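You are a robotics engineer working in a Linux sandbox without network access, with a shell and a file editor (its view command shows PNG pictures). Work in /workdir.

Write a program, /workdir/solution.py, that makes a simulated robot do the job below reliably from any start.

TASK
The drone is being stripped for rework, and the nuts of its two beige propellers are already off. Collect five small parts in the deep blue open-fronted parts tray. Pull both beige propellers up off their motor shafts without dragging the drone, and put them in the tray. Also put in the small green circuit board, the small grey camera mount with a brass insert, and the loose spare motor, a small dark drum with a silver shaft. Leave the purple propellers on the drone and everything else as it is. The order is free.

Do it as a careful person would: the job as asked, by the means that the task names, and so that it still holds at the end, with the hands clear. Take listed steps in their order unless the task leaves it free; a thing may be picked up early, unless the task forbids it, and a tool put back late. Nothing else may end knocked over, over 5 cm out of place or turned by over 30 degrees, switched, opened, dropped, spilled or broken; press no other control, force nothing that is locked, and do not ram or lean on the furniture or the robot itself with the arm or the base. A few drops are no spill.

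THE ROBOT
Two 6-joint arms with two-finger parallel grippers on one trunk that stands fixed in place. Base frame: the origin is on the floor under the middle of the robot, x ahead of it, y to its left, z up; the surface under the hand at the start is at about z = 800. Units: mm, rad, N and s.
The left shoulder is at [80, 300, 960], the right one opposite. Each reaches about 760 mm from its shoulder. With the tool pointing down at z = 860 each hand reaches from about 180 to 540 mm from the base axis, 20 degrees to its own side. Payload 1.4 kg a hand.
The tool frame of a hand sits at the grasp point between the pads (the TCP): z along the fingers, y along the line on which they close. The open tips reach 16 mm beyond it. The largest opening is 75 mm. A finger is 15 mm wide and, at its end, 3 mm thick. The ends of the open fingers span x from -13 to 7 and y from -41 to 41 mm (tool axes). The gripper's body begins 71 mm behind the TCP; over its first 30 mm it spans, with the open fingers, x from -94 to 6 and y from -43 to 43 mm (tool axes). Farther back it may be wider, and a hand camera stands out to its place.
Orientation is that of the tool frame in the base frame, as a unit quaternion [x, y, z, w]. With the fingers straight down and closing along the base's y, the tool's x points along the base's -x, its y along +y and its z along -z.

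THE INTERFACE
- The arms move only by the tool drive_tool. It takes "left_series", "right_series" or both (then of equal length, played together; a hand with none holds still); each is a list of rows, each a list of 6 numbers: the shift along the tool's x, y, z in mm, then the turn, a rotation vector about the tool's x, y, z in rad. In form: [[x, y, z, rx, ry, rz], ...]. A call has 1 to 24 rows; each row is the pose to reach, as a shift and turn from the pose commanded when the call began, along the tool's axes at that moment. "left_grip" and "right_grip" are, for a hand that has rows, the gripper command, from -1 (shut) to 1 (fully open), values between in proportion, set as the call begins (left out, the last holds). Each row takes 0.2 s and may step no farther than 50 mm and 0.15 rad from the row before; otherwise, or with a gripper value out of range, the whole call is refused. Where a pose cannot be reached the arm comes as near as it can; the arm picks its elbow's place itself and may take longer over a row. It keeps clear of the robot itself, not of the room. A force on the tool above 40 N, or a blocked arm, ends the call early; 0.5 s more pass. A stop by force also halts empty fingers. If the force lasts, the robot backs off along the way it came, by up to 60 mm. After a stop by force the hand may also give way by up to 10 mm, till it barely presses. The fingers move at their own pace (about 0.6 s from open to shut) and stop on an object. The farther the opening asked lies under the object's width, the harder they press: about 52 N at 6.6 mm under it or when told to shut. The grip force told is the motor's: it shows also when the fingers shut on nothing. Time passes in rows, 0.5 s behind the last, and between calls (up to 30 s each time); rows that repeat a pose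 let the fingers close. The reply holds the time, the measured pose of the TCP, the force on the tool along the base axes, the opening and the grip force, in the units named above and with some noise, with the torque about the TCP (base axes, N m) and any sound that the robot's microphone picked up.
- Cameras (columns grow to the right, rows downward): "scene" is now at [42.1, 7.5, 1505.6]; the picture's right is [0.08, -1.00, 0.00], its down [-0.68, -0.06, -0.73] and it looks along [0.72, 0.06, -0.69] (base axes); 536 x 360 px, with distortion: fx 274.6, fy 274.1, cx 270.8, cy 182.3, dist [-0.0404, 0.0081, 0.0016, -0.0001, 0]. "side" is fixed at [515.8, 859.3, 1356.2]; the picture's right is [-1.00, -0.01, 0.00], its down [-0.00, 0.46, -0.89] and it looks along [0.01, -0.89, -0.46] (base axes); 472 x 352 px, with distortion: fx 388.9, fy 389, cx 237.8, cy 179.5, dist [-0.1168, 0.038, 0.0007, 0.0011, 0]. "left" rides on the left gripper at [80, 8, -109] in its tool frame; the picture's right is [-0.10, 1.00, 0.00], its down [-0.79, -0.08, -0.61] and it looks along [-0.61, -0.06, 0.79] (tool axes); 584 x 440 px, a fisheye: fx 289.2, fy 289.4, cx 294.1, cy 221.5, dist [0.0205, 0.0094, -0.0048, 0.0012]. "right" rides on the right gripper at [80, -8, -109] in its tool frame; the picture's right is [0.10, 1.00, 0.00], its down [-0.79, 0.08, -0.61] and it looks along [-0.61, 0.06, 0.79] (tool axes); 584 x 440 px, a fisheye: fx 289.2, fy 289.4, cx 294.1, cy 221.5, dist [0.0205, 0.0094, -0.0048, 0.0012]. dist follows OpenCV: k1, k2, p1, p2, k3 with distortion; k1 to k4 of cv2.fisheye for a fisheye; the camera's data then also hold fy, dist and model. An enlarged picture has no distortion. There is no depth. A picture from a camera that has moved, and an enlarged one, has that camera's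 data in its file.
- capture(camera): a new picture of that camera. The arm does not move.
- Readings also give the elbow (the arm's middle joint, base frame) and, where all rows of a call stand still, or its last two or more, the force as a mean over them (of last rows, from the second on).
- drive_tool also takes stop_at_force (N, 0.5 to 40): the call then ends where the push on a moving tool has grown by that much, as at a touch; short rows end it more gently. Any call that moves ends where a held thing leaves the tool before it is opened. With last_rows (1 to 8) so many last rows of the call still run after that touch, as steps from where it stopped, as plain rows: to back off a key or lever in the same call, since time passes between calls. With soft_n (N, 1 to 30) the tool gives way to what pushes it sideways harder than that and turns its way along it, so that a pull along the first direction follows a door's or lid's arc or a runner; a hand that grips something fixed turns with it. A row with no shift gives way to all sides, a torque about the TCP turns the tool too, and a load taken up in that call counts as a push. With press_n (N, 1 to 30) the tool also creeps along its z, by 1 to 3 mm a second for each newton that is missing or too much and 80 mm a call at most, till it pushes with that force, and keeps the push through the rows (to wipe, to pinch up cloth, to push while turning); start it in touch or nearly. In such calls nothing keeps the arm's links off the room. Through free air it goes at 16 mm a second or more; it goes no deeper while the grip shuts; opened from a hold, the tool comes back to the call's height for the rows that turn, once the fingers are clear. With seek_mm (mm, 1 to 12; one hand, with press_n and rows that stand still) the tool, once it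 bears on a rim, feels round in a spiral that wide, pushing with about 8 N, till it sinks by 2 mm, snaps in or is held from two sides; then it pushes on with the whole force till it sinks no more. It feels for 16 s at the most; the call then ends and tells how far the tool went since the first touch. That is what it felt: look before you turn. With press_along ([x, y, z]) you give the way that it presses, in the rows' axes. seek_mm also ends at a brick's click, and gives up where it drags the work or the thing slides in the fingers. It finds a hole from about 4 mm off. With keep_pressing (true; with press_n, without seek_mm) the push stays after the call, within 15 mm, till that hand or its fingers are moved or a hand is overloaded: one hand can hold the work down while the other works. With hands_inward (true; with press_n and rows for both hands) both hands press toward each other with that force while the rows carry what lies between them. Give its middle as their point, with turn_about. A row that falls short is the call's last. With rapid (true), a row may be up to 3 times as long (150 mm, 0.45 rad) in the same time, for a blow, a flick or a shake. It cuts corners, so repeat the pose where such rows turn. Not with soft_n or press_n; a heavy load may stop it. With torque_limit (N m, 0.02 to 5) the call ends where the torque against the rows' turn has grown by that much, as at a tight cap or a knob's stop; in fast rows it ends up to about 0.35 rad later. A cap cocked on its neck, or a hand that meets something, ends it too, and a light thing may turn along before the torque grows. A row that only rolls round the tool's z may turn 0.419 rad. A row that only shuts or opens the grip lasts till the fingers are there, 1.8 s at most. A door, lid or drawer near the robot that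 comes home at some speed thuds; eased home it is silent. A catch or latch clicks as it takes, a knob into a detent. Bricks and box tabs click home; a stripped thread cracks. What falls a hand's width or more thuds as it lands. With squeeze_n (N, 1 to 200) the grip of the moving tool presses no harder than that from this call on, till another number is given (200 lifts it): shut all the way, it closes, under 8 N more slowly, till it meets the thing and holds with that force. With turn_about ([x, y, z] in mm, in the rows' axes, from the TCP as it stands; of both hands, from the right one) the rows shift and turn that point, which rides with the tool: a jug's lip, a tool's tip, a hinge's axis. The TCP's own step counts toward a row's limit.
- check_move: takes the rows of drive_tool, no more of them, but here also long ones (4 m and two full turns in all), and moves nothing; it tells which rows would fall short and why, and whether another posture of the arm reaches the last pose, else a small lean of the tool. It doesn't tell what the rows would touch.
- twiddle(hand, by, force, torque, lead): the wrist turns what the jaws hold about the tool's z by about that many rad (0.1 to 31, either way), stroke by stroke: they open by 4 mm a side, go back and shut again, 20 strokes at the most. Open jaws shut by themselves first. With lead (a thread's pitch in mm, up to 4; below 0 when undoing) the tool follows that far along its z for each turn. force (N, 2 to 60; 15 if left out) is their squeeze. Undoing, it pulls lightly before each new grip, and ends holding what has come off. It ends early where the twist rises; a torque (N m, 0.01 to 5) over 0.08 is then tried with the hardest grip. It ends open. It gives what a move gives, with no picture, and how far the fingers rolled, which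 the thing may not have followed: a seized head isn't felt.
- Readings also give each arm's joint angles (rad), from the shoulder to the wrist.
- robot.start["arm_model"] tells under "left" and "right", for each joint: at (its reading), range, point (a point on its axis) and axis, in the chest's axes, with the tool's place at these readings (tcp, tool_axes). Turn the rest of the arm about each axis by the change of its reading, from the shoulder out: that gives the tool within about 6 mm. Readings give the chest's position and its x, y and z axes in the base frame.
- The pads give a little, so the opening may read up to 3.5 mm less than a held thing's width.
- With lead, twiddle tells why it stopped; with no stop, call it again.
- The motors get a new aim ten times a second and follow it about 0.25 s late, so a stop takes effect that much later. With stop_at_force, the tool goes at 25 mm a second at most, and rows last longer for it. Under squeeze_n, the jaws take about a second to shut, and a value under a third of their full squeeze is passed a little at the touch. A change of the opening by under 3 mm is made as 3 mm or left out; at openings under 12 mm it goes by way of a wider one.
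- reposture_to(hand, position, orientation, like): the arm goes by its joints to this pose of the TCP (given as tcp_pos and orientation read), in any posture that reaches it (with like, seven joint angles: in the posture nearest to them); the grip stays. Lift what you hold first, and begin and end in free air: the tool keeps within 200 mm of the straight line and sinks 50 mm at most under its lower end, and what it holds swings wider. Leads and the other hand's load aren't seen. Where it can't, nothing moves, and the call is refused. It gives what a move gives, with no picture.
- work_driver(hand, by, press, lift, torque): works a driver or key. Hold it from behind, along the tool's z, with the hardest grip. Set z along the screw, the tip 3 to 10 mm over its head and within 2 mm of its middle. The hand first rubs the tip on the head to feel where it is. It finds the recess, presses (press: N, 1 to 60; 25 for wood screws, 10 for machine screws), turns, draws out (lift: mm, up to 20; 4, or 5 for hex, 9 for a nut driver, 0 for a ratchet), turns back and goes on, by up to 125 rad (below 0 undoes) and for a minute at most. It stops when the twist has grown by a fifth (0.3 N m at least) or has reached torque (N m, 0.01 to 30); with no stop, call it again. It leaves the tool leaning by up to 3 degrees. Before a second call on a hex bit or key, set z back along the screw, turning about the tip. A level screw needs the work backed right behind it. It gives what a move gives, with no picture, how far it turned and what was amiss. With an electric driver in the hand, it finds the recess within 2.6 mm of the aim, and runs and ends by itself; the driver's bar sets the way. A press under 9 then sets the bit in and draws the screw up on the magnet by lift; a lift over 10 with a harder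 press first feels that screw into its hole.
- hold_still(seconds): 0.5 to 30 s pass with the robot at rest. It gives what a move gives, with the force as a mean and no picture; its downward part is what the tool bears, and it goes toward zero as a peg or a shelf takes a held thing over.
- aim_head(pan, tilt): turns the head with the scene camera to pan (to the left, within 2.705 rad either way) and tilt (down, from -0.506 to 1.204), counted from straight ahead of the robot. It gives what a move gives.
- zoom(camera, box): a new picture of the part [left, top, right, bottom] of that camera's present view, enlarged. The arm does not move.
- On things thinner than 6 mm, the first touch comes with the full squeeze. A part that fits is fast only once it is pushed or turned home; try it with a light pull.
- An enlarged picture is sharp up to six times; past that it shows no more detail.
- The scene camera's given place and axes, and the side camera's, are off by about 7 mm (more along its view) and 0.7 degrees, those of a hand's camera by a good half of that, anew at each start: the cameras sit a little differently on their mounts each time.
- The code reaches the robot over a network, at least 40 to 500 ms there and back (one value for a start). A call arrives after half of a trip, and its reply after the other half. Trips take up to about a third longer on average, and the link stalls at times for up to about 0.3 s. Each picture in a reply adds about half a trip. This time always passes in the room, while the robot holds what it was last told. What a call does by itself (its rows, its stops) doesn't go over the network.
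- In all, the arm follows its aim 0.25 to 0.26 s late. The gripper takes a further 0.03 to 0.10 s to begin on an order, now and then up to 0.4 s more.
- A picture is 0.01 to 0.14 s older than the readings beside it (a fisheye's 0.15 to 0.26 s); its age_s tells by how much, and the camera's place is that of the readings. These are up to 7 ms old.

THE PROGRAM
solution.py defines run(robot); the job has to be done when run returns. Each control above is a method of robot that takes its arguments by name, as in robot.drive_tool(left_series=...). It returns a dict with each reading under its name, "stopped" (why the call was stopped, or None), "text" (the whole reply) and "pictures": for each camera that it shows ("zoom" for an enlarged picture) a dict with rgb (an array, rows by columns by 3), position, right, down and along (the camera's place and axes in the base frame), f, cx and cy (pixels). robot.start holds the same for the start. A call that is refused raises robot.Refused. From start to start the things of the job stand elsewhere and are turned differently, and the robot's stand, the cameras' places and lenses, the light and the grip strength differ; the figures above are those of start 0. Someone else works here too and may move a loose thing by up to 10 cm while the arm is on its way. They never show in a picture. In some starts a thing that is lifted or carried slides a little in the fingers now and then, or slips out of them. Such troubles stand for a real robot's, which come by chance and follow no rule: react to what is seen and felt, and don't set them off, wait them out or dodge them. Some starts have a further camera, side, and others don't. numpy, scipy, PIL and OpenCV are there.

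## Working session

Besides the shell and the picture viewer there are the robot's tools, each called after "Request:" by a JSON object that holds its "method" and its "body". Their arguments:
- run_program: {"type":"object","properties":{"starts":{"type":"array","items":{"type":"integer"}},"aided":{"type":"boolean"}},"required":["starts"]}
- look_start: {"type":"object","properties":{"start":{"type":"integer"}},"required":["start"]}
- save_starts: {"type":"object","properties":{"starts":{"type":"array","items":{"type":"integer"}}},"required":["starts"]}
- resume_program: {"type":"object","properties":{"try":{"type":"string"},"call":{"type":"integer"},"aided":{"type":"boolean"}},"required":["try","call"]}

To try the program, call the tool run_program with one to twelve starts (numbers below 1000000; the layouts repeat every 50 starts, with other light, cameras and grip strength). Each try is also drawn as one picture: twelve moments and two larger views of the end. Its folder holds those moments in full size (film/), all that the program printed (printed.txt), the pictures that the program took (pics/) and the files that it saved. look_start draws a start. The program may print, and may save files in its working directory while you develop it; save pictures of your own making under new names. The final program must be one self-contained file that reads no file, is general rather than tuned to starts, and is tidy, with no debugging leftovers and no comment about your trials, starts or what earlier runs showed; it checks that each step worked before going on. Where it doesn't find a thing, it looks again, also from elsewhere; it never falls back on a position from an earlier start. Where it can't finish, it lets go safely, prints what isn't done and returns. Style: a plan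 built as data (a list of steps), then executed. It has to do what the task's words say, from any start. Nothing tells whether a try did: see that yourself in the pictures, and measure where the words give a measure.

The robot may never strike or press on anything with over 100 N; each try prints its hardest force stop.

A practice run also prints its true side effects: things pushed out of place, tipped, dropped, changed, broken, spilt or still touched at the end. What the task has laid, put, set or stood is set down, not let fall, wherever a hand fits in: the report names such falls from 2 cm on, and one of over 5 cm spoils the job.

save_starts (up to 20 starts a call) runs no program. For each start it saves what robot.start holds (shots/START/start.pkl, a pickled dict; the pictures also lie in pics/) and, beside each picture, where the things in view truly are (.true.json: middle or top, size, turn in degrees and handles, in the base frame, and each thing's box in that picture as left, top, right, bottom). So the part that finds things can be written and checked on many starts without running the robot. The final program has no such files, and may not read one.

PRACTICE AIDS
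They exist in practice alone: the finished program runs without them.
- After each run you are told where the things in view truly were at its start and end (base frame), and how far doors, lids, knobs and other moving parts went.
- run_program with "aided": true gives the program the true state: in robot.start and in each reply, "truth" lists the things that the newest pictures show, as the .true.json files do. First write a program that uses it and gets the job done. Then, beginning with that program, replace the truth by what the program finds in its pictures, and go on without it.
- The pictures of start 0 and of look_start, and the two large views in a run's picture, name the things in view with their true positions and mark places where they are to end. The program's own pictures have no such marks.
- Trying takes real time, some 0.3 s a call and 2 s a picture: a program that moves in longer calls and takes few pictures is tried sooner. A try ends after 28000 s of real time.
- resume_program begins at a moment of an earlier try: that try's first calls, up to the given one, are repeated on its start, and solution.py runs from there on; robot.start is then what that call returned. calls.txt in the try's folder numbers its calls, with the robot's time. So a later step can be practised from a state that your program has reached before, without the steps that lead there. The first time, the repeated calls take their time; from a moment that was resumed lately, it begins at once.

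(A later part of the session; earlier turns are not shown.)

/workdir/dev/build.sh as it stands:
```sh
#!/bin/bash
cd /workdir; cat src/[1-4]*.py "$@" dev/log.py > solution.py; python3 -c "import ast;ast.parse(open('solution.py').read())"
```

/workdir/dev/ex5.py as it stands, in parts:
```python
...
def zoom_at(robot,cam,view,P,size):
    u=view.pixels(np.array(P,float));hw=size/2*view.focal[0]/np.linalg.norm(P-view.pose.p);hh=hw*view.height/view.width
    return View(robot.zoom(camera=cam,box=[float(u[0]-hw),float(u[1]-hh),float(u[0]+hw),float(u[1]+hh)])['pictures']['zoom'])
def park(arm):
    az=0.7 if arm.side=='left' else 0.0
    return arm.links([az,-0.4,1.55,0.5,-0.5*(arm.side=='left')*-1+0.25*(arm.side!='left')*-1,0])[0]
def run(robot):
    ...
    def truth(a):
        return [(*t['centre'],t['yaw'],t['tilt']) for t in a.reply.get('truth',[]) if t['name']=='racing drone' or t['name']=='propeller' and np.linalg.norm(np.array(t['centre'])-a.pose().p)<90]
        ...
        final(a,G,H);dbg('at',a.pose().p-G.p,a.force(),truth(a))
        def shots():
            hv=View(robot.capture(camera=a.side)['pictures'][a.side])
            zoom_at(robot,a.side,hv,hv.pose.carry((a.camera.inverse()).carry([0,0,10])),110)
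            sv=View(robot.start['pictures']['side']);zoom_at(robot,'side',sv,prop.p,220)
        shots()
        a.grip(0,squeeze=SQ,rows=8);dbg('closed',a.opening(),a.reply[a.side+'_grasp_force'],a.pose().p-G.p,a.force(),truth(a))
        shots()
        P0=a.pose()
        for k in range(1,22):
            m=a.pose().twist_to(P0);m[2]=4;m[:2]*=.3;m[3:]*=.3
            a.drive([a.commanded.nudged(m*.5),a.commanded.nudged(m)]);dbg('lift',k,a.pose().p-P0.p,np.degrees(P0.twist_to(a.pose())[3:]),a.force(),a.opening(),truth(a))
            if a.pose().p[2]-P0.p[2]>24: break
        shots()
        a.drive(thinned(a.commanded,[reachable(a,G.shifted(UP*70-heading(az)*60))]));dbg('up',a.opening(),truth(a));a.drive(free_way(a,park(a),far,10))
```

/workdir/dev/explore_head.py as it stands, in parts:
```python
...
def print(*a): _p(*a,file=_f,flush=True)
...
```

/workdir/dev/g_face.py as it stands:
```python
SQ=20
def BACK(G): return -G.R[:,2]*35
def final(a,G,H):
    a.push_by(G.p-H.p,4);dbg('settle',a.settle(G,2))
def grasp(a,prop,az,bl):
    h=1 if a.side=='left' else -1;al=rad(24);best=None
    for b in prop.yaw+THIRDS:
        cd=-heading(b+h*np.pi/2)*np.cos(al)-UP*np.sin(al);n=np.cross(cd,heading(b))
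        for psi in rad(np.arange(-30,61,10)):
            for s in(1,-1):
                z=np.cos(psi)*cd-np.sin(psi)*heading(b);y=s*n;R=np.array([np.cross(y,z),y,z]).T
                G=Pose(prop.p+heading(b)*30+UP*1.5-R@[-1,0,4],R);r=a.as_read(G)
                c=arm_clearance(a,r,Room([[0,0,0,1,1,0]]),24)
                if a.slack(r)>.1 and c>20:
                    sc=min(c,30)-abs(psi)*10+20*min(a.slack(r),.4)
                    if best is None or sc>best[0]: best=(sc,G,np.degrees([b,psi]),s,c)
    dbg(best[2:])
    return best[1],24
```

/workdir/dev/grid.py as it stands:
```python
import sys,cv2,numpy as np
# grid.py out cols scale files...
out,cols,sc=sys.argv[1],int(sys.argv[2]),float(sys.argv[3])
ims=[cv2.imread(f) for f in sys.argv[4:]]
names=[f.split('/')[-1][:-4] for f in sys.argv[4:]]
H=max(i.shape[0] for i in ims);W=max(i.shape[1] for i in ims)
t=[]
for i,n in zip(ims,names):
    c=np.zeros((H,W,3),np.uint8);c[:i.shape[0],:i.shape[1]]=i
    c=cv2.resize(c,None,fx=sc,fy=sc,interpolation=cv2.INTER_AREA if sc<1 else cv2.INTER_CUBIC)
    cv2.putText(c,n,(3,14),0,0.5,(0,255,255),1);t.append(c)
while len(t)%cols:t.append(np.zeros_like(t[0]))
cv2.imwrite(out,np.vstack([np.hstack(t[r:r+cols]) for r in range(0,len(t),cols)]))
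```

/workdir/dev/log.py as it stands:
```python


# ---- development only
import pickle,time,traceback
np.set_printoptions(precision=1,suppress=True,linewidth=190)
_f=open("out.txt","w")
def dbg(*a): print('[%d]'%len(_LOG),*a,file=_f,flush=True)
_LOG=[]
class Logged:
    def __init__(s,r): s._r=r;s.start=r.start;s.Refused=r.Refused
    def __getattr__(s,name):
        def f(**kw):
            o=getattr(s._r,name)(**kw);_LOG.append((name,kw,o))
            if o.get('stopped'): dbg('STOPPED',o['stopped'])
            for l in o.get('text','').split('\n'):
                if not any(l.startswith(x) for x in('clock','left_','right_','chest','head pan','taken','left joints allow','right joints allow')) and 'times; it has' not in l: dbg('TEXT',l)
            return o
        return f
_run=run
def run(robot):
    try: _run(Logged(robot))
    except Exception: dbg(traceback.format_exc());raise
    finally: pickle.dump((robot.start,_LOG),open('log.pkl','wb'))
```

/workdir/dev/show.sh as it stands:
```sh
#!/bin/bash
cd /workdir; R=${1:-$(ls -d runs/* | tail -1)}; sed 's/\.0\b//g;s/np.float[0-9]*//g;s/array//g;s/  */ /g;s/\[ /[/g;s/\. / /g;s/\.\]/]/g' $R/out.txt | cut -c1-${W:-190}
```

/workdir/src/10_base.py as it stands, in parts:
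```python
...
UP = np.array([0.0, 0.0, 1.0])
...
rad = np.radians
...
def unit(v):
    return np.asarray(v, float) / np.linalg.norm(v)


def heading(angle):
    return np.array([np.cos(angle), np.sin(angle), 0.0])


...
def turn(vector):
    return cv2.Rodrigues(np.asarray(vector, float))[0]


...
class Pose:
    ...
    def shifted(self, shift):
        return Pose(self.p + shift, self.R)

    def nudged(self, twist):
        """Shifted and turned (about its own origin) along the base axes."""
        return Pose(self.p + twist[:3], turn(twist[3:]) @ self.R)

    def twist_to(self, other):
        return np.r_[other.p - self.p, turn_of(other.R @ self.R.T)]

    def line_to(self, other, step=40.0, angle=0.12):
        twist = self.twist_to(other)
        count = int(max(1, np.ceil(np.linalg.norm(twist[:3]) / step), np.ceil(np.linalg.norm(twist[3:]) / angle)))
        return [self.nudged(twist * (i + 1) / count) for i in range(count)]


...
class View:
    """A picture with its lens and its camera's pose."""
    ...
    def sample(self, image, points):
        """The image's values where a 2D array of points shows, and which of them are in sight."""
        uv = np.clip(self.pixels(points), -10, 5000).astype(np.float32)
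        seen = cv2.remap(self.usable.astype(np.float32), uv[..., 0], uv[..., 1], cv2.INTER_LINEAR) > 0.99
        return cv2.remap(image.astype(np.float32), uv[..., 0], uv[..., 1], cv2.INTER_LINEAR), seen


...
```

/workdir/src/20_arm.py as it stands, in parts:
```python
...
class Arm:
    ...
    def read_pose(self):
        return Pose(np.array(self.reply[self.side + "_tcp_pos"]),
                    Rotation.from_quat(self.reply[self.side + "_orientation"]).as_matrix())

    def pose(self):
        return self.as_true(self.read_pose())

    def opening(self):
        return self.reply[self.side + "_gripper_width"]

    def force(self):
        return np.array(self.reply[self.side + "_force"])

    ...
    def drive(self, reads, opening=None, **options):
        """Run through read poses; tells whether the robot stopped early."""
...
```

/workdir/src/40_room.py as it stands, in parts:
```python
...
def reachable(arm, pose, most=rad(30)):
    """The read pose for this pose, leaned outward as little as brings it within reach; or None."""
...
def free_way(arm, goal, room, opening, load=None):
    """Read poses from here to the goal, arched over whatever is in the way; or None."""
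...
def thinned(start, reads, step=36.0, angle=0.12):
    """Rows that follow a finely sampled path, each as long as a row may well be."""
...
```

```bash
cd /workdir; dev/show.sh runs/010_start0 | head -60; dev/show.sh runs/010_start12 | grep -v down | head -50
```

```text
[5] left [366.8 454 1290 ] True [82.1 6.1 -109.3]
[10] right [408.7 -260.4 1293.6] True [82.1 -10 -108.7]
[17] Thing(kind='propeller', p=([701.7, -112.7, 842 ]), yaw=(0.5777326015800167), score=(0.7757139)) az [16.3 153.1]
[17] lean 64
[17] slack 0.15428888478632408 [0.5 1.2 0.8 0.3 0.8 0.5]
[20] fix [-2 -0.7 4.4 -1.2 -2 -0.5]
[24] fix [-3.9 2.9 -4.7 0.2 0.3 0.7]
[26] settle 1.0357794290244315
[27] nofix
[27] settle 1.0357794290244315
[28] down [0.4 0.3 16.2] [-15.7 -6.9 0.4] -6.706905513077231
[29] down [0.4 0.5 16.4] [-4.5 -2.4 0.6] -9.406905513077277
[30] down [0.8 0.4 15.9] [-0.3 1 1.7] -11.406905513077277
[31] down [-0.1 0.1 12.3] [2 2 2.1] -10.306905513077254
[32] down [0.3 0.2 11.7] [0.5 0.7 1.7] -12.206905513077231
[33] down [-0.1 -0 5.3] [-11.2 -5.9 2.3] -8.306905513077254
[34] down [1.2 0.1 4.1] [-5.6 -1.3 2 ] -9.606905513077322
[35] down [2.3 0.8 4.1] [1.4 1.1 1.2] -12.106905513077322
[36] down [1.6 0.2 4.1] [4.3 2.6 0.3] -14.606905513077322
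[37] down [1.2 0.9 3.5] [-4.6 -2.4 2.4] -16.5069055130773
[38] down [1.6 0.1 2.8] [-11.5 -4.9 2.1] -18.306905513077254
[39] down [2.1 -0.1 2.8] [-0.5 -0.4 2.1] -20.806905513077254
[40] down [2.2 -0.2 2.9] [6.8 4 2.6] -23.406905513077277
[41] down [1.1 0.2 2.6] [-6.2 -4.3 3.1] -25.606905513077322
[41] at [1.1 0.2 2.6] [-6.2 -4.3 3.1] [(693, -124, 842, -103, 0), (768, -22, 853, 117, 0)]
[45] closed 3.8 21.5 [1.7 -2.1 3.1] [-6.9 -3.7 2.1] [(686, -118, 842, -140, 0), (769, -22, 853, 117, 0)]
[49] lift 1 [-0.2 -0 0.4] [-0 0.2 0.1] [2.3 1.5 2.1] 3.8 [(686, -118, 842, -140, 0), (769, -22, 853, 117, 0)]
[50] lift 2 [-0.2 0 0.5] [0 0.1 0.2] [1.8 0.6 1.6] 3.8 [(686, -118, 842, -140, 0), (769, -22, 853, 117, 0)]
[51] lift 3 [0 -0.3 0.7] [-0 0.2 0.1] [-0.3 0.3 -0.4] 3.8 [(686, -118, 842, -140, 0), (769, -22, 853, 117, 0)]
[52] lift 4 [-0.2 0.1 1 ] [0.1 0.3 0.2] [-0.6 -0.5 0.1] 3.8 [(686, -118, 842, -140, 0), (768, -22, 853, 117, 0)]
[53] lift 5 [-1.9 0.2 1.9] [0 1.1 0.6] [10.6 5 -0.5] 3.8 [(685, -118, 842, -139, 0), (767, -22, 853, 116, 0)]
[54] lift 6 [-2.4 1.2 1.8] [0.1 1 0.6] [4.6 1.1 -1.3] 3.8 [(684, -118, 842, -139, 0), (767, -22, 853, 116, 0)]
[55] lift 7 [-3.1 1.5 1.8] [0.1 1.5 0.7] [-1 0.4 -0.9] 3.8 [(684, -117, 842, -139, 0), (767, -22, 853, 116, 0)]
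[56] lift 8 [-4.8 0.5 1.7] [-0.1 2.4 1 ] [-5.3 -2.2 -0.9] 3.8 [(682, -117, 842, -139, 0), (765, -22, 853, 116, 0)]
[57] lift 9 [-5.7 0.9 2 ] [-0.2 2.4 0.9] [-2 -2 -2.1] 3.8 [(681, -118, 842, -140, 0), (764, -23, 853, 115, 0)]
[58] lift 10 [-6.6 0.5 3.2] [-0.1 2.7 0.7] [-13 -6.3 -1.6] 3.8 [(679, -117, 843, -140, 0), (764, -23, 854, 115, 0)]
[59] lift 11 [-6.6 1.2 3.6] [-0.2 2.4 0.7] [11.4 5.3 -1.9] 3.8 [(680, -118, 843, -140, 0), (764, -23, 853, 115, 0)]
[60] lift 12 [-5 -1.5 5.5] [-0.4 2.2 0.4] [-5.7 -2.4 -1.6] 3.8 [(680, -118, 845, -140, 1), (764, -23, 855, 116, 1)]
[61] lift 13 [-4.7 -1.6 6.3] [-0.5 2 0.2] [-7.4 -3.1 -1.3] 3.8 [(681, -119, 846, -140, 1), (764, -23, 855, 116, 1)]
[62] lift 14 [-4 -1.5 7 ] [-0.8 1.6 0.3] [-2.9 -2.2 -1.6] 3.8 [(682, -119, 846, -140, 1), (765, -24, 855, 116, 1)]
[63] lift 15 [-3 -1.8 10.8] [-0.7 1.4 0.2] [-10.4 -5.1 -2.4] 3.8 [(682, -119, 851, -140, 2), (765, -23, 857, 116, 2)]
[64] lift 16 [-2.6 -0.9 13.6] [-0.7 1.3 0.3] [-7.1 -3.8 -3.4] 3.8 [(683, -119, 853, -140, 3), (766, -23, 859, 116, 3)]
[65] lift 17 [-2.6 -0.9 14.8] [-0.6 1.1 0.3] [-1.4 -0.1 -2.9] 3.8 [(683, -119, 854, -139, 3), (766, -23, 859, 116, 3)]
[66] lift 18 [-1.1 -0.3 22.7] [-0.6 0.9 0.2] [-2.8 -1.2 -2.2] 3.8 [(685, -120, 863, -134, 5), (767, -23, 864, 116, 5)]
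[67] lift 19 [-1.9 -1.1 20.6] [-0.6 0.9 0.2] [7.1 3.4 -3.5] 3.8 [(684, -121, 860, -132, 4), (767, -24, 862, 116, 4)]
[68] lift 20 [-1.3 -0.9 25.7] [-0.5 0.8 -0 ] [-12.9 -5.7 -2.3] 3.8 [(685, -121, 866, -127, 6), (768, -24, 865, 115, 6)]
[72] up 3.8 [(615, -142, 871, -125, 8), (709, -56, 868, 107, 8)]
[73] STOPPED stopped in row 8 (right hand): the held thing left the tool; the commanded pose is now the measured one
[73] TEXT heard: thud
[73] TEXT stopped in row 8 (right hand): the held thing left the tool; the commanded pose is now the measured one
[74] Traceback (most recent call last):
 File "solution.py", line 688, in run
 try: _run(Logged(robot))
 ~~~~^^^^^^^^^^^^^^^
 File "solution.py", line 629, in run
 z=zoom_at(robot,'scene',sc,prop.p,200);prop.p,prop.yaw=fit_propeller(z,prop.p,prop.yaw)
 ^^^^^^^^^^^^^^^
TypeError: cannot unpack non-iterable NoneType object

[5] left [365.9 454.4 1289.9] True [77.1 6.7 -97.9]
[10] right [406.8 -261.6 1294.5] True [73.2 -4.5 -105.1]
[17] Thing(kind='propeller', p=([595.6, -204.1, 842 ]), yaw=(0.5837083676489414), score=(0.8107743)) az [10.2 153.4]
[17] lean 24.000000000000004
[17] slack 0.17742673156714295 [0.2 1 0.8 1 0.3 0.6]
[20] fix [-1.5 5.3 0.8 1.6 0.3 0.5]
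[24] fix [-1.3 1.4 0.6 0.2 0.3 0.2]
[28] settle 0.2727829459102467
[29] fix [-1.3 0.5 -3 -0.3 -0.2 0.1]
[37] settle 1.9062713372853948
[51] at [0.9 0.3 2.4] [-5.7 -0.8 4.8] [(597, -225, 842, -86, 0), (668, -122, 853, 117, 0)]
[55] closed 11.2 20.1 [2.1 1.6 2.7] [-1.4 0 4 ] [(598, -225, 842, -82, 0), (668, -122, 853, 117, 0)]
[59] lift 1 [0 -0.3 0.3] [0 -0 0] [2.6 0.5 4.3] 11.2 [(598, -225, 842, -82, 0), (668, -122, 853, 117, 0)]
[60] lift 2 [0 -0.3 0.4] [0 -0 0] [-10.3 -2.7 -0.4] 11.2 [(598, -225, 842, -82, 0), (668, -122, 853, 117, 0)]
[61] lift 3 [-0.2 0.3 0.6] [-0.1 0.3 0.1] [-8.4 -2.9 -0.8] 11.2 [(598, -225, 842, -82, 0), (668, -122, 853, 117, 0)]
[62] lift 4 [-0.2 -0.2 1 ] [-0 0.5 0.1] [-10.4 -1.5 -1.7] 11.2 [(598, -225, 842, -82, 0), (668, -122, 853, 117, 0)]
[63] STOPPED stopped in row 2 (right hand): the held thing left the tool; the commanded pose is now the measured one
[63] TEXT stopped in row 2 (right hand): the held thing left the tool; the commanded pose is now the measured one
[63] lift 5 [-2.2 1.3 2.8] [0.1 1 0.2] [-0.7 0 0 ] 3.6 [(597, -225, 842, -82, 0), (668, -122, 853, 116, 0)]
[64] lift 6 [-2.2 1.3 2.8] [0.1 1 0.2] [-3.6 -1.5 0.1] 3.6 [(597, -225, 842, -82, 0), (668, -122, 853, 116, 0)]
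[65] lift 7 [-2.5 1.1 3.5] [0.1 1 0.2] [-6.6 -2 -3.7] 3.6 [(597, -225, 842, -82, 0), (667, -122, 853, 116, 0)]
[66] lift 8 [-2.8 0.5 5.8] [0 1.2 0.2] [5.1 1.8 -1.3] 3.6 [(597, -225, 844, -81, 1), (667, -122, 854, 116, 1)]
[67] lift 9 [-2.7 1.3 6.8] [-0 1.2 0.3] [-11.3 -2.1 -5.4] 3.6 [(597, -225, 845, -81, 1), (667, -122, 855, 116, 1)]
[68] lift 10 [-3.1 1.5 7.7] [-0 1.1 0.3] [13.1 2.3 -1 ] 3.6 [(596, -225, 846, -80, 1), (667, -123, 855, 116, 1)]
[69] lift 11 [-2.4 0.2 14.5] [-0 1 0.2] [-0.2 0.1 -2.8] 3.9 [(597, -225, 853, -79, 3), (667, -123, 859, 116, 3)]
[70] lift 12 [-2 0 20] [0.1 0.8 0.1] [-5 -1.9 -3.3] 3.9 [(598, -225, 859, -77, 4), (668, -123, 862, 116, 4)]
[71] lift 13 [-2.4 0.6 19.5] [-0.4 0.8 0.4] [-11.8 -3.4 -4.6] 3.9 [(598, -226, 858, -75, 4), (668, -124, 862, 116, 4)]
[72] lift 14 [-2.2 0.4 24.9] [-0.4 0.7 0.2] [-13.2 -3.4 -5.8] 3.9 [(598, -226, 864, -74, 6), (668, -124, 864, 116, 6)]
[76] up 3.6 [(533, -238, 889, -74, 16), (620, -154, 879, 102, 16)]
[77] STOPPED stopped in row 12 (right hand): the held thing left the tool; the commanded pose is now the measured one
[77] TEXT heard: thud, thud, thud, thud
[77] TEXT stopped in row 12 (right hand): the held thing left the tool; the commanded pose is now the measured one
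[78] Traceback (most recent call last):
 File "solution.py", line 688, in run
 try: _run(Logged(robot))
 ~~~~^^^^^^^^^^^^^^^
 File "solution.py", line 629, in run
 z=zoom_at(robot,'scene',sc,prop.p,200);prop.p,prop.yaw=fit_propeller(z,prop.p,prop.yaw)
 ^^^^^^^^^^^^^^^
TypeError: cannot unpack non-iterable NoneType object
```

```bash
cd /workdir; python3 - <<'E'
s=open('dev/ex5.py').read()
i=s.index("        P0=a.pose()\n")
s=s[:i]+"""        P0=a.pose();R0=a.read_pose();C0=a.commanded;hub=prop.p+R0.p-P0.p
        b=unit((G.p-prop.p)*[1,1,0]);axis=AXIS(a,b)
        def about(P,ang):
            T=turn(axis*ang);return Pose(hub+T@(P.p-hub),T@P.R)
        lead=R0.twist_to(C0)
        for k in range(1,12):
            goal=about(R0,rad(3*k));m=a.read_pose().twist_to(about(R0,rad(3*k-3)));lead[:3]+=.4*m[:3]
            a.drive([goal.nudged(lead)]);dbg('rock',k,a.pose().p-P0.p,np.degrees(P0.twist_to(a.pose())[3:]),a.force(),np.array(a.reply[a.side+'_torque'])*10,a.opening(),truth(a))
            if 'pop' in a.reply['text']: break
        shots()
        for k in range(3):
            m=a.read_pose().twist_to(R0);a.drive(a.commanded.line_to(a.commanded.nudged(m),3,.05));dbg('back',k,a.pose().p-P0.p,np.degrees(P0.twist_to(a.pose())[3:]),a.force(),a.opening(),truth(a))
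        for k in range(1,22):
            m=a.pose().twist_to(P0);m[2]=4;m[:2]*=.3;m[3:]*=.3
            a.drive([a.commanded.nudged(m*.5),a.commanded.nudged(m)]);dbg('lift',k,a.pose().p-P0.p,np.degrees(P0.twist_to(a.pose())[3:]),a.force(),a.opening(),truth(a))
            if a.pose().p[2]-P0.p[2]>24: break
        shots()
        a.drive(thinned(a.commanded,[reachable(a,G.shifted(UP*70-heading(az)*60))]));dbg('up',a.opening(),truth(a));a.drive(free_way(a,park(a),far,10))
"""
open('dev/ex5.py','w').write(s)
s=open('dev/g_face.py').read()
s=s.replace("heading(b)*30+UP*1.5","heading(b)*RR+UP*1.5").replace("SQ=20","SQ=40;RR=42\ndef AXIS(a,b): return b if a.side=='right' else np.cross(b,UP)").replace("al=rad(24)","al=rad(22)").replace("c>20","c>12").replace("best[1],24","best[1],20")
open('dev/g_face.py','w').write(s)
E
dev/build.sh dev/ex5.py dev/g_face.py
```

```text
(no output)
```

Request:
{"method": "run_program", "body": {"starts": [0,12], "aided": true}}

```text
start 0: the program crashed; ended at 92 s after 67 calls; force stops 0; side effects: prop fl is still touched; picture: runs/011_start0/film.png
truly, at the start (base frame, mm): propeller middle [716.0, 68.0, 842.0], turned -90.0 degrees; parts bin middle [478.0, 302.0, 862.0], turned 167.0 degrees; propeller middle [696.0, -124.0, 842.0], turned -90.0 degrees; spare motor middle [594.0, 6.0, 802.0], turned -168.0 degrees; circuit board middle [473.0, -12.0, 801.0], turned -137.0 degrees; printed camera mount middle [415.0, -11.0, 807.0], turned 52.0 degrees; brass insert middle [415.0, -11.0, 817.0], slid to 0.0 (shut 0.0, open 5.0); front left motor middle [698.0, -111.0, 831.0], turned to 0.0 degrees (shut 0.0, open 360.0); circuit board middle [650.0, 390.0, 806.0], turned -82.0 degrees; spare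 motor's bell middle [594.0, 6.0, 811.0], turned to -0.0 degrees (shut 0.0, open 360.0); battery pack middle [660.0, 550.0, 824.0], turned -90.0 degrees; solder reel middle [745.0, 270.0, 843.0], turned to -0.0 degrees (shut 0.0, open 360.0); solder dispenser middle [736.0, 270.0, 829.0], turned -90.0 degrees
truly, at the end (base frame, mm): propeller middle [708.0, 72.0, 842.0], turned -79.0 degrees; parts bin middle [478.0, 302.0, 862.0], turned 167.0 degrees; propeller middle [397.0, -257.0, 1326.0], turned -179.0 degrees; circuit board middle [473.0, -12.0, 801.0], turned -137.0 degrees; printed camera mount middle [415.0, -11.0, 807.0], turned 52.0 degrees
truly, parts that move: brass insert slides from 0 (shut) to 5 (open) mm: 0 at the start, 0 to 0 on the way, 0 at the end; front left motor turns from 0 (shut) to 360 (open) degrees: 0 at the start, -28.3 to 0 on the way, -25.3 at the end; spare motor's bell turns from 0 (shut) to 360 (open) degrees: -0 at the start, -0 to -0 on the way, -0 at the end; solder reel turns from 0 (shut) to 360 (open) degrees: -0 at the start, -0 to -0 on the way, -0 at the end; front right motor turns from 0 (shut) to 360 (open) degrees: 0 at the start, 0 to 0 on the way, -0 at the end; front battery strap turns from -12 (shut) to 35 (open) degrees: -0 at the start, -0.4 to 0.5 on the way, -0 at the end; rear battery strap turns from -12 (shut) to 35 (open) degrees: 0 at the start, -0.6 to 0.3 on the way, -0 at the end; rear left motor turns from 0 (shut) to 360 (open) degrees: 0 at the start, 0 to 0 on the way, -0 at the end
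Traceback (most recent call last):
  File "solution.py", line 704, in run
    try: _run(Logged(robot))
         ~~~~^^^^^^^^^^^^^^^
  File "solution.py", line 629, in run
    z=zoom_at(robot,'scene',sc,prop.p,200);prop.p,prop.yaw=fit_propeller(z,prop.p,prop.yaw)
                                           ^^^^^^^^^^^^^^^
TypeError: cannot unpack non-iterable NoneType object

start 12: the program crashed; ended at 67 s after 51 calls; force stops 0; side effects: drone was pushed out of place; prop fl is still touched; picture: runs/011_start12/film.png
truly, at the start (base frame, mm): propeller middle [616.0, -32.0, 842.0], turned -90.0 degrees; parts bin middle [368.0, 205.0, 862.0], turned 3.0 degrees; propeller middle [596.0, -224.0, 842.0], turned -90.0 degrees; spare motor middle [350.0, -56.0, 802.0], turned 112.0 degrees; circuit board middle [427.0, 9.0, 801.0], turned -179.0 degrees; printed camera mount middle [380.0, -126.0, 807.0], turned -62.0 degrees; brass insert middle [380.0, -126.0, 817.0], slid to -0.0 (shut 0.0, open 5.0); front left motor middle [598.0, -211.0, 831.0], turned to 0.0 degrees (shut 0.0, open 360.0); circuit board middle [550.0, 290.0, 806.0], turned -82.0 degrees; spare motor's bell middle [350.0, -56.0, 811.0], turned to -0.0 degrees (shut 0.0, open 360.0); battery pack middle [560.0, 450.0, 824.0], turned -90.0 degrees; racing drone middle [668.0, -122.0, 853.0], turned 117.0 degrees; front battery strap middle [691.0, -123.0, 865.0], turned to -0.0 degrees (shut -12.0, open 35.0); front right motor middle [603.0, -30.0, 831.0], turned to 0.0 degrees (shut 0.0, open 360.0); propeller middle [727.0, -205.0, 842.0], turned -90.0 degrees; rear left motor middle [734.0, -214.0, 831.0], turned to 0.0 degrees (shut 0.0, open 360.0)
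truly, at the end (base frame, mm): propeller middle [604.0, -30.0, 851.0], turned -86.0 degrees; parts bin middle [368.0, 205.0, 862.0], turned 3.0 degrees; propeller middle [599.0, -223.0, 846.0], turned -89.0 degrees; circuit board middle [427.0, 9.0, 801.0], turned -179.0 degrees; printed camera mount middle [380.0, -126.0, 807.0], turned -62.0 degrees; front left motor middle [604.0, -209.0, 836.0], turned to -4.0 degrees (shut 0.0, open 360.0); propeller middle [722.0, -195.0, 888.0], turned -86.0 degrees; propeller nut middle [727.0, -203.0, 896.0], turned -86.0 degrees; rear left motor middle [733.0, -203.0, 879.0], turned to -0.0 degrees (shut 0.0, open 360.0); racing drone middle [657.0, -116.0, 879.0], turned 120.0 degrees; front battery strap middle [674.0, -115.0, 897.0], turned to 0.4 degrees (shut -12.0, open 35.0); silicone work mat middle [698.0, -125.0, 808.0], turned -90.0 degrees; rear battery strap middle [698.0, -108.0, 906.0], turned to -0.4 degrees (shut -12.0, open 35.0); front right motor middle [595.0, -29.0, 836.0], turned to -0.0 degrees (shut 0.0, open 360.0); propeller middle [728.0, -14.0, 893.0], turned -86.0 degrees; propeller nut middle [718.0, -22.0, 896.0], turned -86.0 degrees
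truly, parts that move: brass insert slides from 0 (shut) to 5 (open) mm: -0 at the start, -0 to -0 on the way, -0 at the end; front left motor turns from 0 (shut) to 360 (open) degrees: 0 at the start, -4 to 0 on the way, -4 at the end; spare motor's bell turns from 0 (shut) to 360 (open) degrees: -0 at the start, -0 to -0 on the way, -0 at the end; front battery strap turns from -12 (shut) to 35 (open) degrees: -0 at the start, -0 to 0.4 on the way, 0.4 at the end; front right motor turns from 0 (shut) to 360 (open) degrees: 0 at the start, 0 to 0 on the way, -0 at the end; rear left motor turns from 0 (shut) to 360 (open) degrees: 0 at the start, 0 to 0 on the way, -0 at the end; rear battery strap turns from -12 (shut) to 35 (open) degrees: 0 at the start, -0.4 to 0 on the way, -0.4 at the end
Traceback (most recent call last):
  File "solution.py", line 704, in run
    try: _run(Logged(robot))
         ~~~~^^^^^^^^^^^^^^^
  File "solution.py", line 654, in run
    a.drive([goal.nudged(lead)]);dbg('rock',k,a.pose().p-P0.p,np.degrees(P0.twist_to(a.pose())[3:]),a.force(),np.array(a.reply[a.side+'_torque'])*10,a.opening(),truth(a))
    ~~~~~~~^^^^^^^^^^^^^^^^^^^^^
  File "solution.py", line 346, in drive
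    self.reply = self.robot.drive_tool(**options)
                 ~~~~~~~~~~~~~~~~~~~~~^^^^^^^^^^^
  File "solution.py", line 696, in f
    o=getattr(s._r,name)(**kw);_LOG.append((name,kw,o))
Refused: row 1 steps farther than a row can; nothing moved
```

```bash
cd /workdir; dev/show.sh runs/011_start0 | tail -n +3| head -70; dev/show.sh runs/011_start12 | grep -v lift | tail -n +3 | head -50
```

```text
[17] Thing(kind='propeller', p=([701.7, -112.7, 842 ]), yaw=(0.5769322212471895), score=(0.7751169)) az [16.3 153.1]
[17] (([273.1, 0 ]), 1, (26.02414691507397))
[17] slack 0.5456019449378962 [0.4 1.1 1.4 -0.5 0.3 -1.5]
[20] fix [-1.6 -0.4 4.5 -1.3 -1.9 -0.5]
[24] fix [-1.8 -2 -0.9 -0.9 0.4 -0.5]
[26] settle 0.9732426762897232
[27] fix [-0.9 0.5 -0.1 -0.1 0.1 -0.1]
[28] settle 0.5459054387489761
[30] settle 1.215808169454901
[30] at [1 -0.6 -0.1] [-10.7 -3.2 4.5] [(694, -124, 842, -98, 0), (768, -22, 853, 117, 0)]
[34] closed 0.9 52.1 [1.3 -0.5 -0.9] [-2.9 0 1.8] [(694, -124, 842, -98, 0), (768, -22, 853, 117, 0)]
[38] rock 1 [0.6 1.4 0.9] [0 -1.8 0.1] [0.7 0.3 3.3] [1.6 5 -0.3] 0.9 [(695, -124, 842, -98, 2), (768, -21, 855, 117, 2)]
[39] rock 2 [-0.1 1.2 1.5] [0.1 -5.1 0.5] [-1.4 -0.8 4.2] [1.9 5.6 1.6] 0.9 [(694, -124, 843, -97, 5), (766, -21, 860, 117, 5)]
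[40] rock 3 [0.6 1.6 3 ] [-0 -8.5 0.5] [-1.8 -0.6 1.7] [2.4 3.2 0.1] 0.9 [(695, -124, 844, -97, 8), (764, -19, 865, 118, 8)]
[41] rock 4 [0.6 0.1 3.9] [0.2 -11.7 0.5] [4.8 1.5 1.6] [0.4 3.8 -1.4] 0.9 [(695, -124, 844, -97, 11), (762, -19, 869, 118, 11)]
[42] rock 5 [-0.3 1.2 4.2] [0 -15.2 0.7] [-1.2 -1.1 4.4] [2.7 4.1 1.3] 0.9 [(694, -123, 845, -97, 15), (759, -18, 874, 118, 15)]
[43] rock 6 [-1.9 0.7 4.7] [0.1 -18.7 0.7] [-7.7 -2.8 7 ] [2.6 5.3 1.7] 0.9 [(692, -124, 845, -97, 18), (755, -18, 878, 118, 18)]
[44] rock 7 [-3.2 0.6 5.6] [0.2 -21.8 0.7] [-10.7 -3.8 8.5] [3.8 10.5 5 ] 0.9 [(691, -124, 846, -96, 22), (751, -18, 882, 118, 21)]
[45] TEXT the right forearm leant on something, up to 21 N
[45] rock 8 [-0.3 1.4 11.3] [-0.7 -23.8 0.9] [-13.6 -4.8 12.3] [1.7 1.9 1.1] 0.9 [(694, -122, 851, -96, 24), (750, -14, 888, 119, 24)]
[46] TEXT the right forearm leant on something, up to 35 N
[46] rock 9 [4.3 3.2 22.4] [-1.8 -26.5 1 ] [-15.4 -5.4 18.1] [-1.3 3 -0.2] 0.6 [(698, -121, 863, -96, 28), (748, -9, 896, 121, 27)]
[47] STOPPED stopped in row 1 (right hand): the arm was blocked (forearm on something outside); the commanded pose is now the measured one
[47] TEXT the right forearm leant on something, up to 39 N
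[47] TEXT heard: pop
[47] TEXT hardest press of base, trunk or arm so far: 34 N
[47] TEXT stops so far: 1
[47] TEXT stopped in row 1 (right hand): the arm was blocked (forearm on something outside); the commanded pose is now the measured one
[47] rock 10 [6.1 5.1 28.4] [-1.8 -27.4 1 ] [1.6 1.6 -0.2] [-0.1 -0.6 0.2] 0.6 [(701, -120, 866, -96, 32), (776, -6, 855, 127, 1)]
[51] TEXT hardest press of base, trunk or arm so far: 34 N
[51] TEXT stops so far: 1
[51] back 0 [-1.9 1 -4 ] [0.1 -0.9 0.2] [-1 0.2 -1.8] 0.6 [(692, -123, 837, -98, 5), (775, -6, 855, 127, 1)]
[52] TEXT hardest press of base, trunk or arm so far: 34 N
[52] TEXT stops so far: 1
[52] back 1 [-0.7 1.9 -3.5] [-0.1 0.4 0.2] [-1.3 -0.1 -1.7] 0.6 [(693, -122, 837, -97, 4), (775, -6, 855, 127, 1)]
[53] TEXT hardest press of base, trunk or arm so far: 34 N
[53] TEXT stops so far: 1
[53] back 2 [-0.8 1.4 -3.5] [-0.3 0.9 0.2] [-3.3 0.5 -0.9] 0.6 [(693, -122, 837, -97, 4), (775, -6, 855, 127, 1)]
[54] TEXT hardest press of base, trunk or arm so far: 34 N
[54] TEXT stops so far: 1
[54] lift 1 [-0.3 0.7 -1.3] [-0.2 0.9 0.3] [1.2 1.3 -2.6] 0.6 [(693, -122, 839, -97, 4), (776, -6, 855, 127, 1)]
[55] TEXT hardest press of base, trunk or arm so far: 34 N
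[55] TEXT stops so far: 1
[55] lift 2 [-0.4 -0.6 0.6] [-0 1 0.1] [7.8 5.1 -4.6] 0.6 [(694, -124, 840, -97, 3), (776, -6, 855, 128, 1)]
[56] TEXT hardest press of base, trunk or arm so far: 34 N
[56] TEXT stops so far: 1
[56] lift 3 [-0 0 4.4] [0 0.9 0.1] [-0.5 -0.3 -1 ] 0.6 [(694, -123, 845, -97, 4), (776, -6, 855, 128, 1)]
[57] TEXT hardest press of base, trunk or arm so far: 34 N
[57] TEXT stops so far: 1
[57] lift 4 [0.8 0.4 9.3] [0.2 0.4 0 ] [4.8 1.4 -3.1] 0.6 [(695, -123, 850, -97, 4), (776, -6, 855, 128, 1)]
[58] TEXT hardest press of base, trunk or arm so far: 34 N
[58] TEXT stops so far: 1
[58] lift 5 [1.1 -0 15.5] [0.3 0.2 -0.1] [1.5 1 -1.8] 0.6 [(695, -123, 856, -98, 4), (776, -6, 855, 128, 1)]
[59] TEXT hardest press of base, trunk or arm so far: 34 N
[59] TEXT stops so far: 1
[59] lift 6 [1 -0.5 20.6] [-0 0 -0] [6.3 2.3 -2.7] 0.6 [(695, -124, 861, -97, 4), (776, -6, 855, 128, 1)]
[60] TEXT hardest press of base, trunk or arm so far: 34 N
[60] TEXT stops so far: 1
[60] lift 7 [1.4 -0.5 23.4] [-0 0 -0] [4.4 2.4 -2.7] 0.6 [(695, -124, 864, -98, 4), (776, -6, 855, 128, 1)]
[61] TEXT hardest press of base, trunk or arm so far: 34 N
[61] TEXT stops so far: 1
[61] lift 8 [0.7 -0.6 28.7] [0.1 -0.3 0 ] [5.7 1.6 -3 ] 0.6 [(695, -124, 869, -98, 5), (776, -6, 855, 128, 1)]
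[65] TEXT hardest press of base, trunk or arm so far: 34 N
[65] TEXT stops so far: 1
[65] up 1.4 [(637, -146, 901, -98, 4), (776, -6, 855, 128, 1)]
[66] TEXT hardest press of base, trunk or arm so far: 34 N
[66] TEXT stops so far: 1
[67] Traceback (most recent call last):
 File "solution.py", line 704, in run
 try: _run(Logged(robot))
[17] Thing(kind='propeller', p=([595.5, -204 , 842 ]), yaw=(0.5840428964211664), score=(0.805428)) az [10.2 153.5]
[17] (([273.5, 0 ]), 1, (26.02414691507397))
[17] slack 0.4922805306048652 [0.2 0.7 2.1 -0.9 0.2 -1.5]
[20] fix [-1.6 5.5 0.8 1.6 0.2 0.5]
[24] fix [-3.1 0.3 0.6 -1.2 0.3 -0.5]
[29] settle 1.0905699895331777
[30] fix [0.7 -1.4 -1.9 0.1 1 -1.2]
[32] settle 1.4368537107719461
[34] settle 1.6754951114306789
[34] at [-1.2 -0.6 -1.1] [-3.9 -0.6 4.2] [(596, -224, 842, -90, 0), (668, -122, 853, 117, 0)]
[38] closed 0.8 57.1 [-0.8 -0.6 -1.4] [-3.7 -0.1 1.2] [(596, -225, 842, -90, 0), (669, -122, 853, 117, 0)]
[42] rock 1 [1.1 0.7 0.4] [0.2 -2.3 0.1] [-1.9 0 4 ] [1.8 5.8 0.8] 0.8 [(598, -224, 842, -90, 2), (668, -121, 856, 117, 2)]
[43] rock 2 [0.8 0.9 1.1] [0.2 -5.8 0.4] [-3.5 -0.7 6.4] [2.5 6.2 1.9] 0.8 [(597, -224, 843, -90, 5), (666, -120, 861, 118, 5)]
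[44] rock 3 [1.7 0.5 1.9] [0.2 -8.7 0.4] [-1.9 -0.2 4.5] [2.6 5.2 1 ] 0.8 [(598, -224, 844, -90, 8), (665, -119, 865, 118, 8)]
[45] rock 4 [1.1 1.4 2.4] [0.2 -12.1 0.5] [-4.9 -1.3 6.9] [2.6 6.1 2.2] 0.8 [(598, -224, 845, -90, 12), (662, -118, 870, 119, 12)]
[46] rock 5 [-0.6 1.1 3.1] [0.3 -15.6 0.6] [-2.8 -1.8 2.5] [2.7 4.1 1.4] 0.8 [(596, -224, 845, -89, 15), (658, -118, 874, 118, 15)]
[47] rock 6 [1.3 1.9 3.2] [0.3 -18.8 0.7] [-5.4 -1.6 8.6] [2.2 5.5 2.4] 1.1 [(597, -224, 846, -89, 18), (656, -117, 878, 119, 18)]
[48] rock 7 [1.5 0.6 3 ] [0.4 -19 0.6] [-4 0 4.8] [3 3.5 1 ] 1.1 [(597, -224, 846, -89, 18), (656, -117, 878, 119, 18)]
[49] TEXT right hand out of reach, approached as far as the arm can: row 1 (row 1: joint 4 at its end (1 is at the shoulder); short by 2 mm and 0.052 rad)
[49] rock 8 [2.6 1 3.2] [0.4 -19.3 0.6] [-3.1 -0.1 4.9] [2.8 2.5 1.7] 1.1 [(599, -223, 846, -89, 19), (657, -116, 879, 120, 19)]
[50] TEXT right hand out of reach, approached as far as the arm can: row 1 (row 1: joint 4 at its end (1 is at the shoulder); short by 15 mm and 0.14 rad)
[50] rock 9 [2.7 0.7 3.2] [0.3 -19.3 0.5] [-4.5 -0.9 5 ] [2.4 3.1 0.9] 1.1 [(599, -223, 846, -89, 19), (657, -116, 879, 120, 19)]
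[50] Traceback (most recent call last):
 File "solution.py", line 704, in run
 try: _run(Logged(robot))
 ~~~~^^^^^^^^^^^^^^^
 File "solution.py", line 654, in run
 a.drive([goal.nudged(lead)]);dbg('rock',k,a.pose().p-P0.p,np.degrees(P0.twist_to(a.pose())[3:]),a.force(),np.(a.reply[a.side+'_torque'])*10,a.opening(),truth(a))
 ~~~~~~~^^^^^^^^^^^^^^^^^^^^^
 File "solution.py", line 346, in drive
 self.reply = self.robot.drive_tool(**options)
 ~~~~~~~~~~~~~~~~~~~~~^^^^^^^^^^^
 File "solution.py", line 696, in f
 o=getattr(s._r,name)(**kw);_LOG.append((name,kw,o))
 ~~~~~~~~~~~~^^
Refused: row 1 steps farther than a row can; nothing moved
```

```bash
cd /workdir; ls runs/011_start0/pics | grep png | tr '\n' ' '; python3 dev/grid.py view/g.png 2 1 runs/011_start0/pics/018_zoom.png runs/011_start0/pics/024_right.png runs/011_start0/pics/033_zoom.png runs/011_start0/pics/027_right.png 2>&1 | tail -1
```

```text
000_left.png 000_right.png 000_scene.png 000_side.png 006_left.png 012_right.png 014_scene.png 015_zoom.png 016_zoom.png 017_zoom.png 018_zoom.png 019_zoom.png 023_right.png 028_right.png 032_right.png 037_right.png 038_zoom.png 039_zoom.png 042_right.png 043_zoom.png 044_zoom.png 057_right.png 058_zoom.png 059_zoom.png 074_right.png 075_zoom.png 076_zoom.png 080_zoom.png AttributeError: 'NoneType' object has no attribute 'shape'
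```

```bash
cd /workdir; P=runs/011_start0/pics; python3 dev/grid.py view/g.png 2 1.25 $P/018_zoom.png $P/028_right.png $P/039_zoom.png $P/032_right.png
```

```text
(no output)
```

View /workdir/view/g.png

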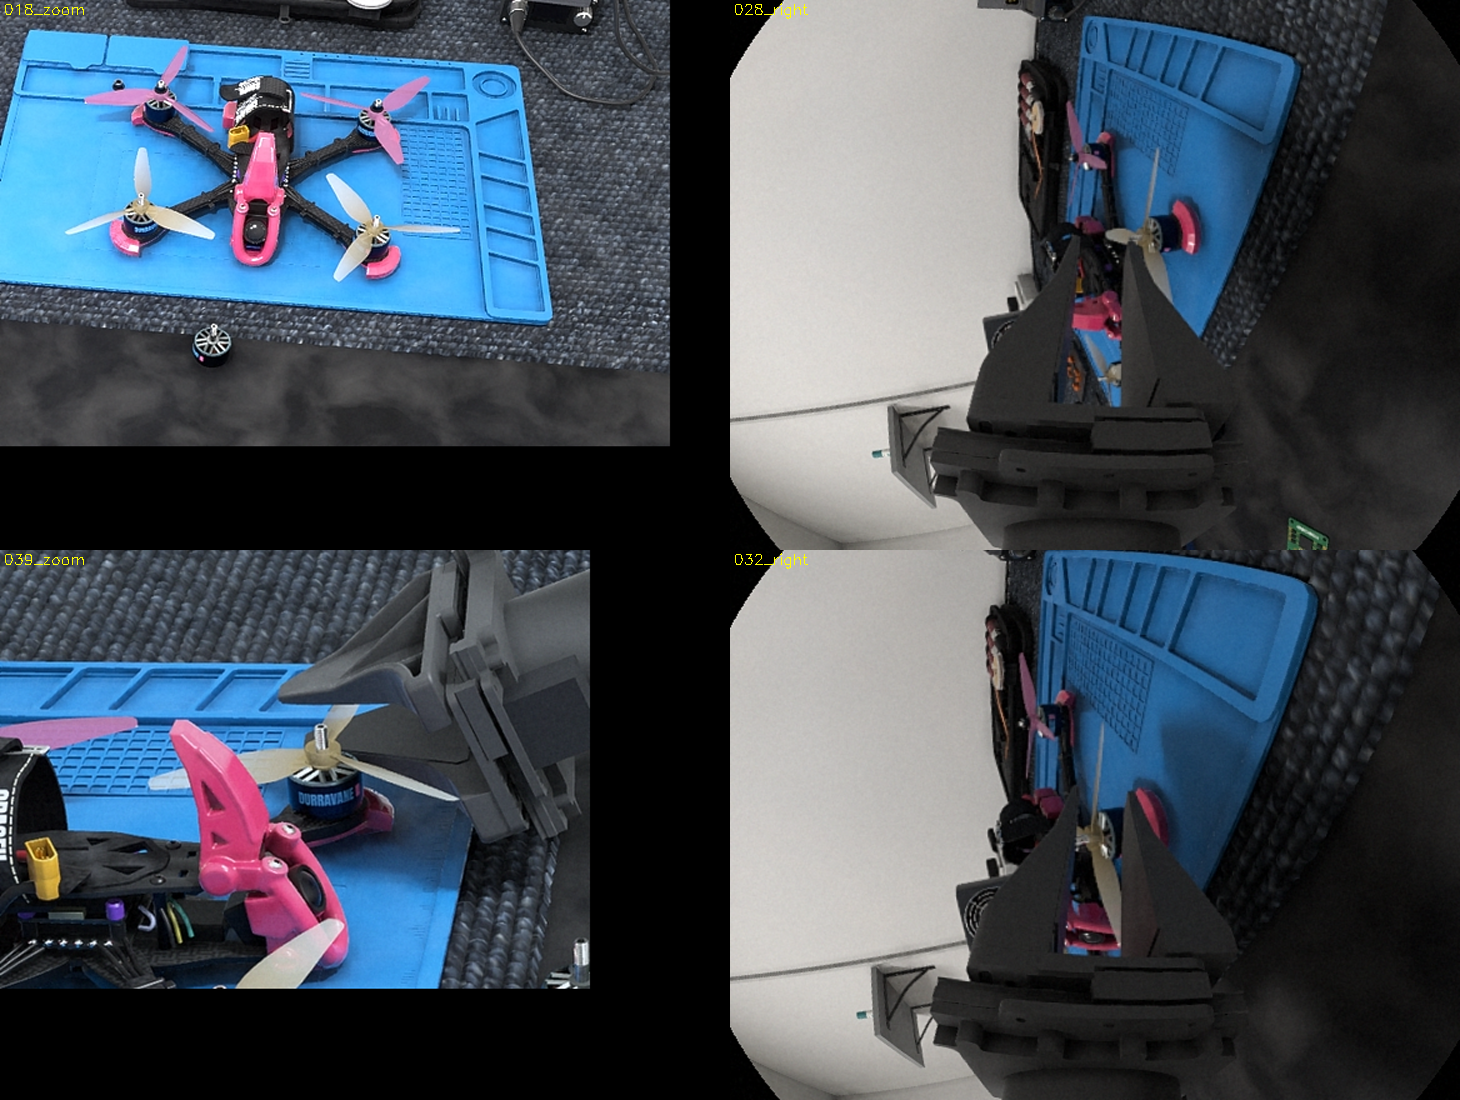

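```bash
cd /workdir; cat > dev/lib.py <<'E'
import glob,pickle,sys,json,time
_src=''.join(open(f).read() for f in sorted(glob.glob('/workdir/src/[1-8]*.py')))
exec(compile(_src,'allsrc','exec'))
open('/tmp/allsrc.py','w').write(_src)
np.set_printoptions(precision=1,suppress=True,linewidth=190)
def load(run): return pickle.load(open(run+'/log.pkl','rb'))
def save(name,rgb): cv2.imwrite('/workdir/view/'+name,np.clip(rgb,0,255).astype(np.uint8)[...,::-1])
def truths(i):
    th={}
    for f in glob.glob(f'/workdir/shots/{i}/pics/000_*.true.json'):
        for t in json.load(open(f))['things']: th[(t['name'],tuple(t['centre']))]=t
    return [th[k] for k in sorted(th)]
class FakeRobot:
    def __init__(s,i): s.start=pickle.load(open(f'/workdir/shots/{i}/start.pkl','rb'))
E
cat > dev/t12.py <<'E'
exec(open('/workdir/dev/lib.py').read())
st,L=load('runs/011_start0')
Z=[(i,kw,View(o['pictures']['zoom'])) for i,(n,kw,o) in enumerate(L) if n=='zoom']
print([(i,kw['camera']) for i,kw,v in Z])
side=[v for i,kw,v in Z if kw['camera']=='side'][0]; sc=[v for i,kw,v in Z if kw['camera']=='scene'][3]
# registration of the side view through hub B's shaft
x,z=np.meshgrid(np.arange(630,790,.25),np.arange(910,795,-.25))
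out=[]
for y in(-5,-111):
    im,_=side.sample(side.rgb,np.stack([x,np.full_like(x,y),z],-1));im=np.ascontiguousarray(im)
    for X in range(640,790,20): cv2.line(im,(int((X-630)*4),0),(int((X-630)*4),8),(255,255,0));cv2.putText(im,str(X),(int((X-630)*4)-12,20),0,.4,(255,255,0))
    for Zz in range(800,910,10): cv2.line(im,(0,int((910-Zz)*4)),(640,int((910-Zz)*4)),(255,255,0),1) if Zz%20==0 else 0;cv2.putText(im,str(Zz),(2,int((910-Zz)*4)),0,.4,(255,255,0))
    out.append(im)
top=[]
for lev in(820,850):
    y,x=np.meshgrid(np.arange(110,-150,-.40625),np.arange(830,630,-.40625))
    im,_=sc.sample(sc.rgb,np.stack([x,y,np.full_like(x,lev)],-1));im=np.ascontiguousarray(im)
    for X in range(640,830,20): cv2.putText(im,'-'+str(X),(0,int((830-X)/.40625)+4),0,.4,(255,255,0))
    for Y in range(-140,110,20): cv2.putText(im,'|'+str(Y),(int((110-Y)/.40625)-2,12),0,.4,(255,255,0))
    top.append(im)
save('g.png',np.vstack([np.hstack(out),np.hstack(top)]))
print([ (t['name'],t['centre'],t.get('size')) for t in L[30][2]['truth']])
E
python3 dev/t12.py
```

```text
[(12, 'scene'), (13, 'scene'), (14, 'scene'), (15, 'scene'), (16, 'scene'), (31, 'right'), (32, 'side'), (35, 'right'), (36, 'side'), (48, 'right'), (49, 'side'), (62, 'right'), (63, 'side'), (66, 'scene')]
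[('propeller', [716.0, 68.0, 842.0], [114.0, 104.0, 7.0]), ('parts bin', [478.0, 302.0, 862.0], [150.0, 235.0, 125.0]), ('propeller', [694.0, -124.0, 842.0], [102.0, 114.0, 7.0]), ('spare motor', [594.0, 6.0, 802.0], [26.0, 26.0, 3.0]), ('circuit board', [473.0, -12.0, 801.0], [36.0, 36.0, 3.0]), ('printed camera mount', [415.0, -11.0, 807.0], [44.0, 32.0, 14.0]), ('front left motor', [698.0, -111.0, 831.0], None), ('propeller', [827.0, -105.0, 842.0], [110.0, 111.0, 7.0]), ('propeller nut', [834.0, -114.0, 849.0], [9.0, 8.0, 6.0]), ('rear left motor', [834.0, -114.0, 831.0], None), ('racing drone', [768.0, -22.0, 853.0], [273.0, 255.0, 92.0]), ('front battery strap', [791.0, -23.0, 865.0], None), ('silicone work mat', [798.0, -25.0, 808.0], [450.0, 305.0, 6.0]), ('rear battery strap', [817.0, -17.0, 865.0], None), ("spare motor's bell", [594.0, 6.0, 811.0], None), ('front right motor', [703.0, 70.0, 831.0], None)]
```

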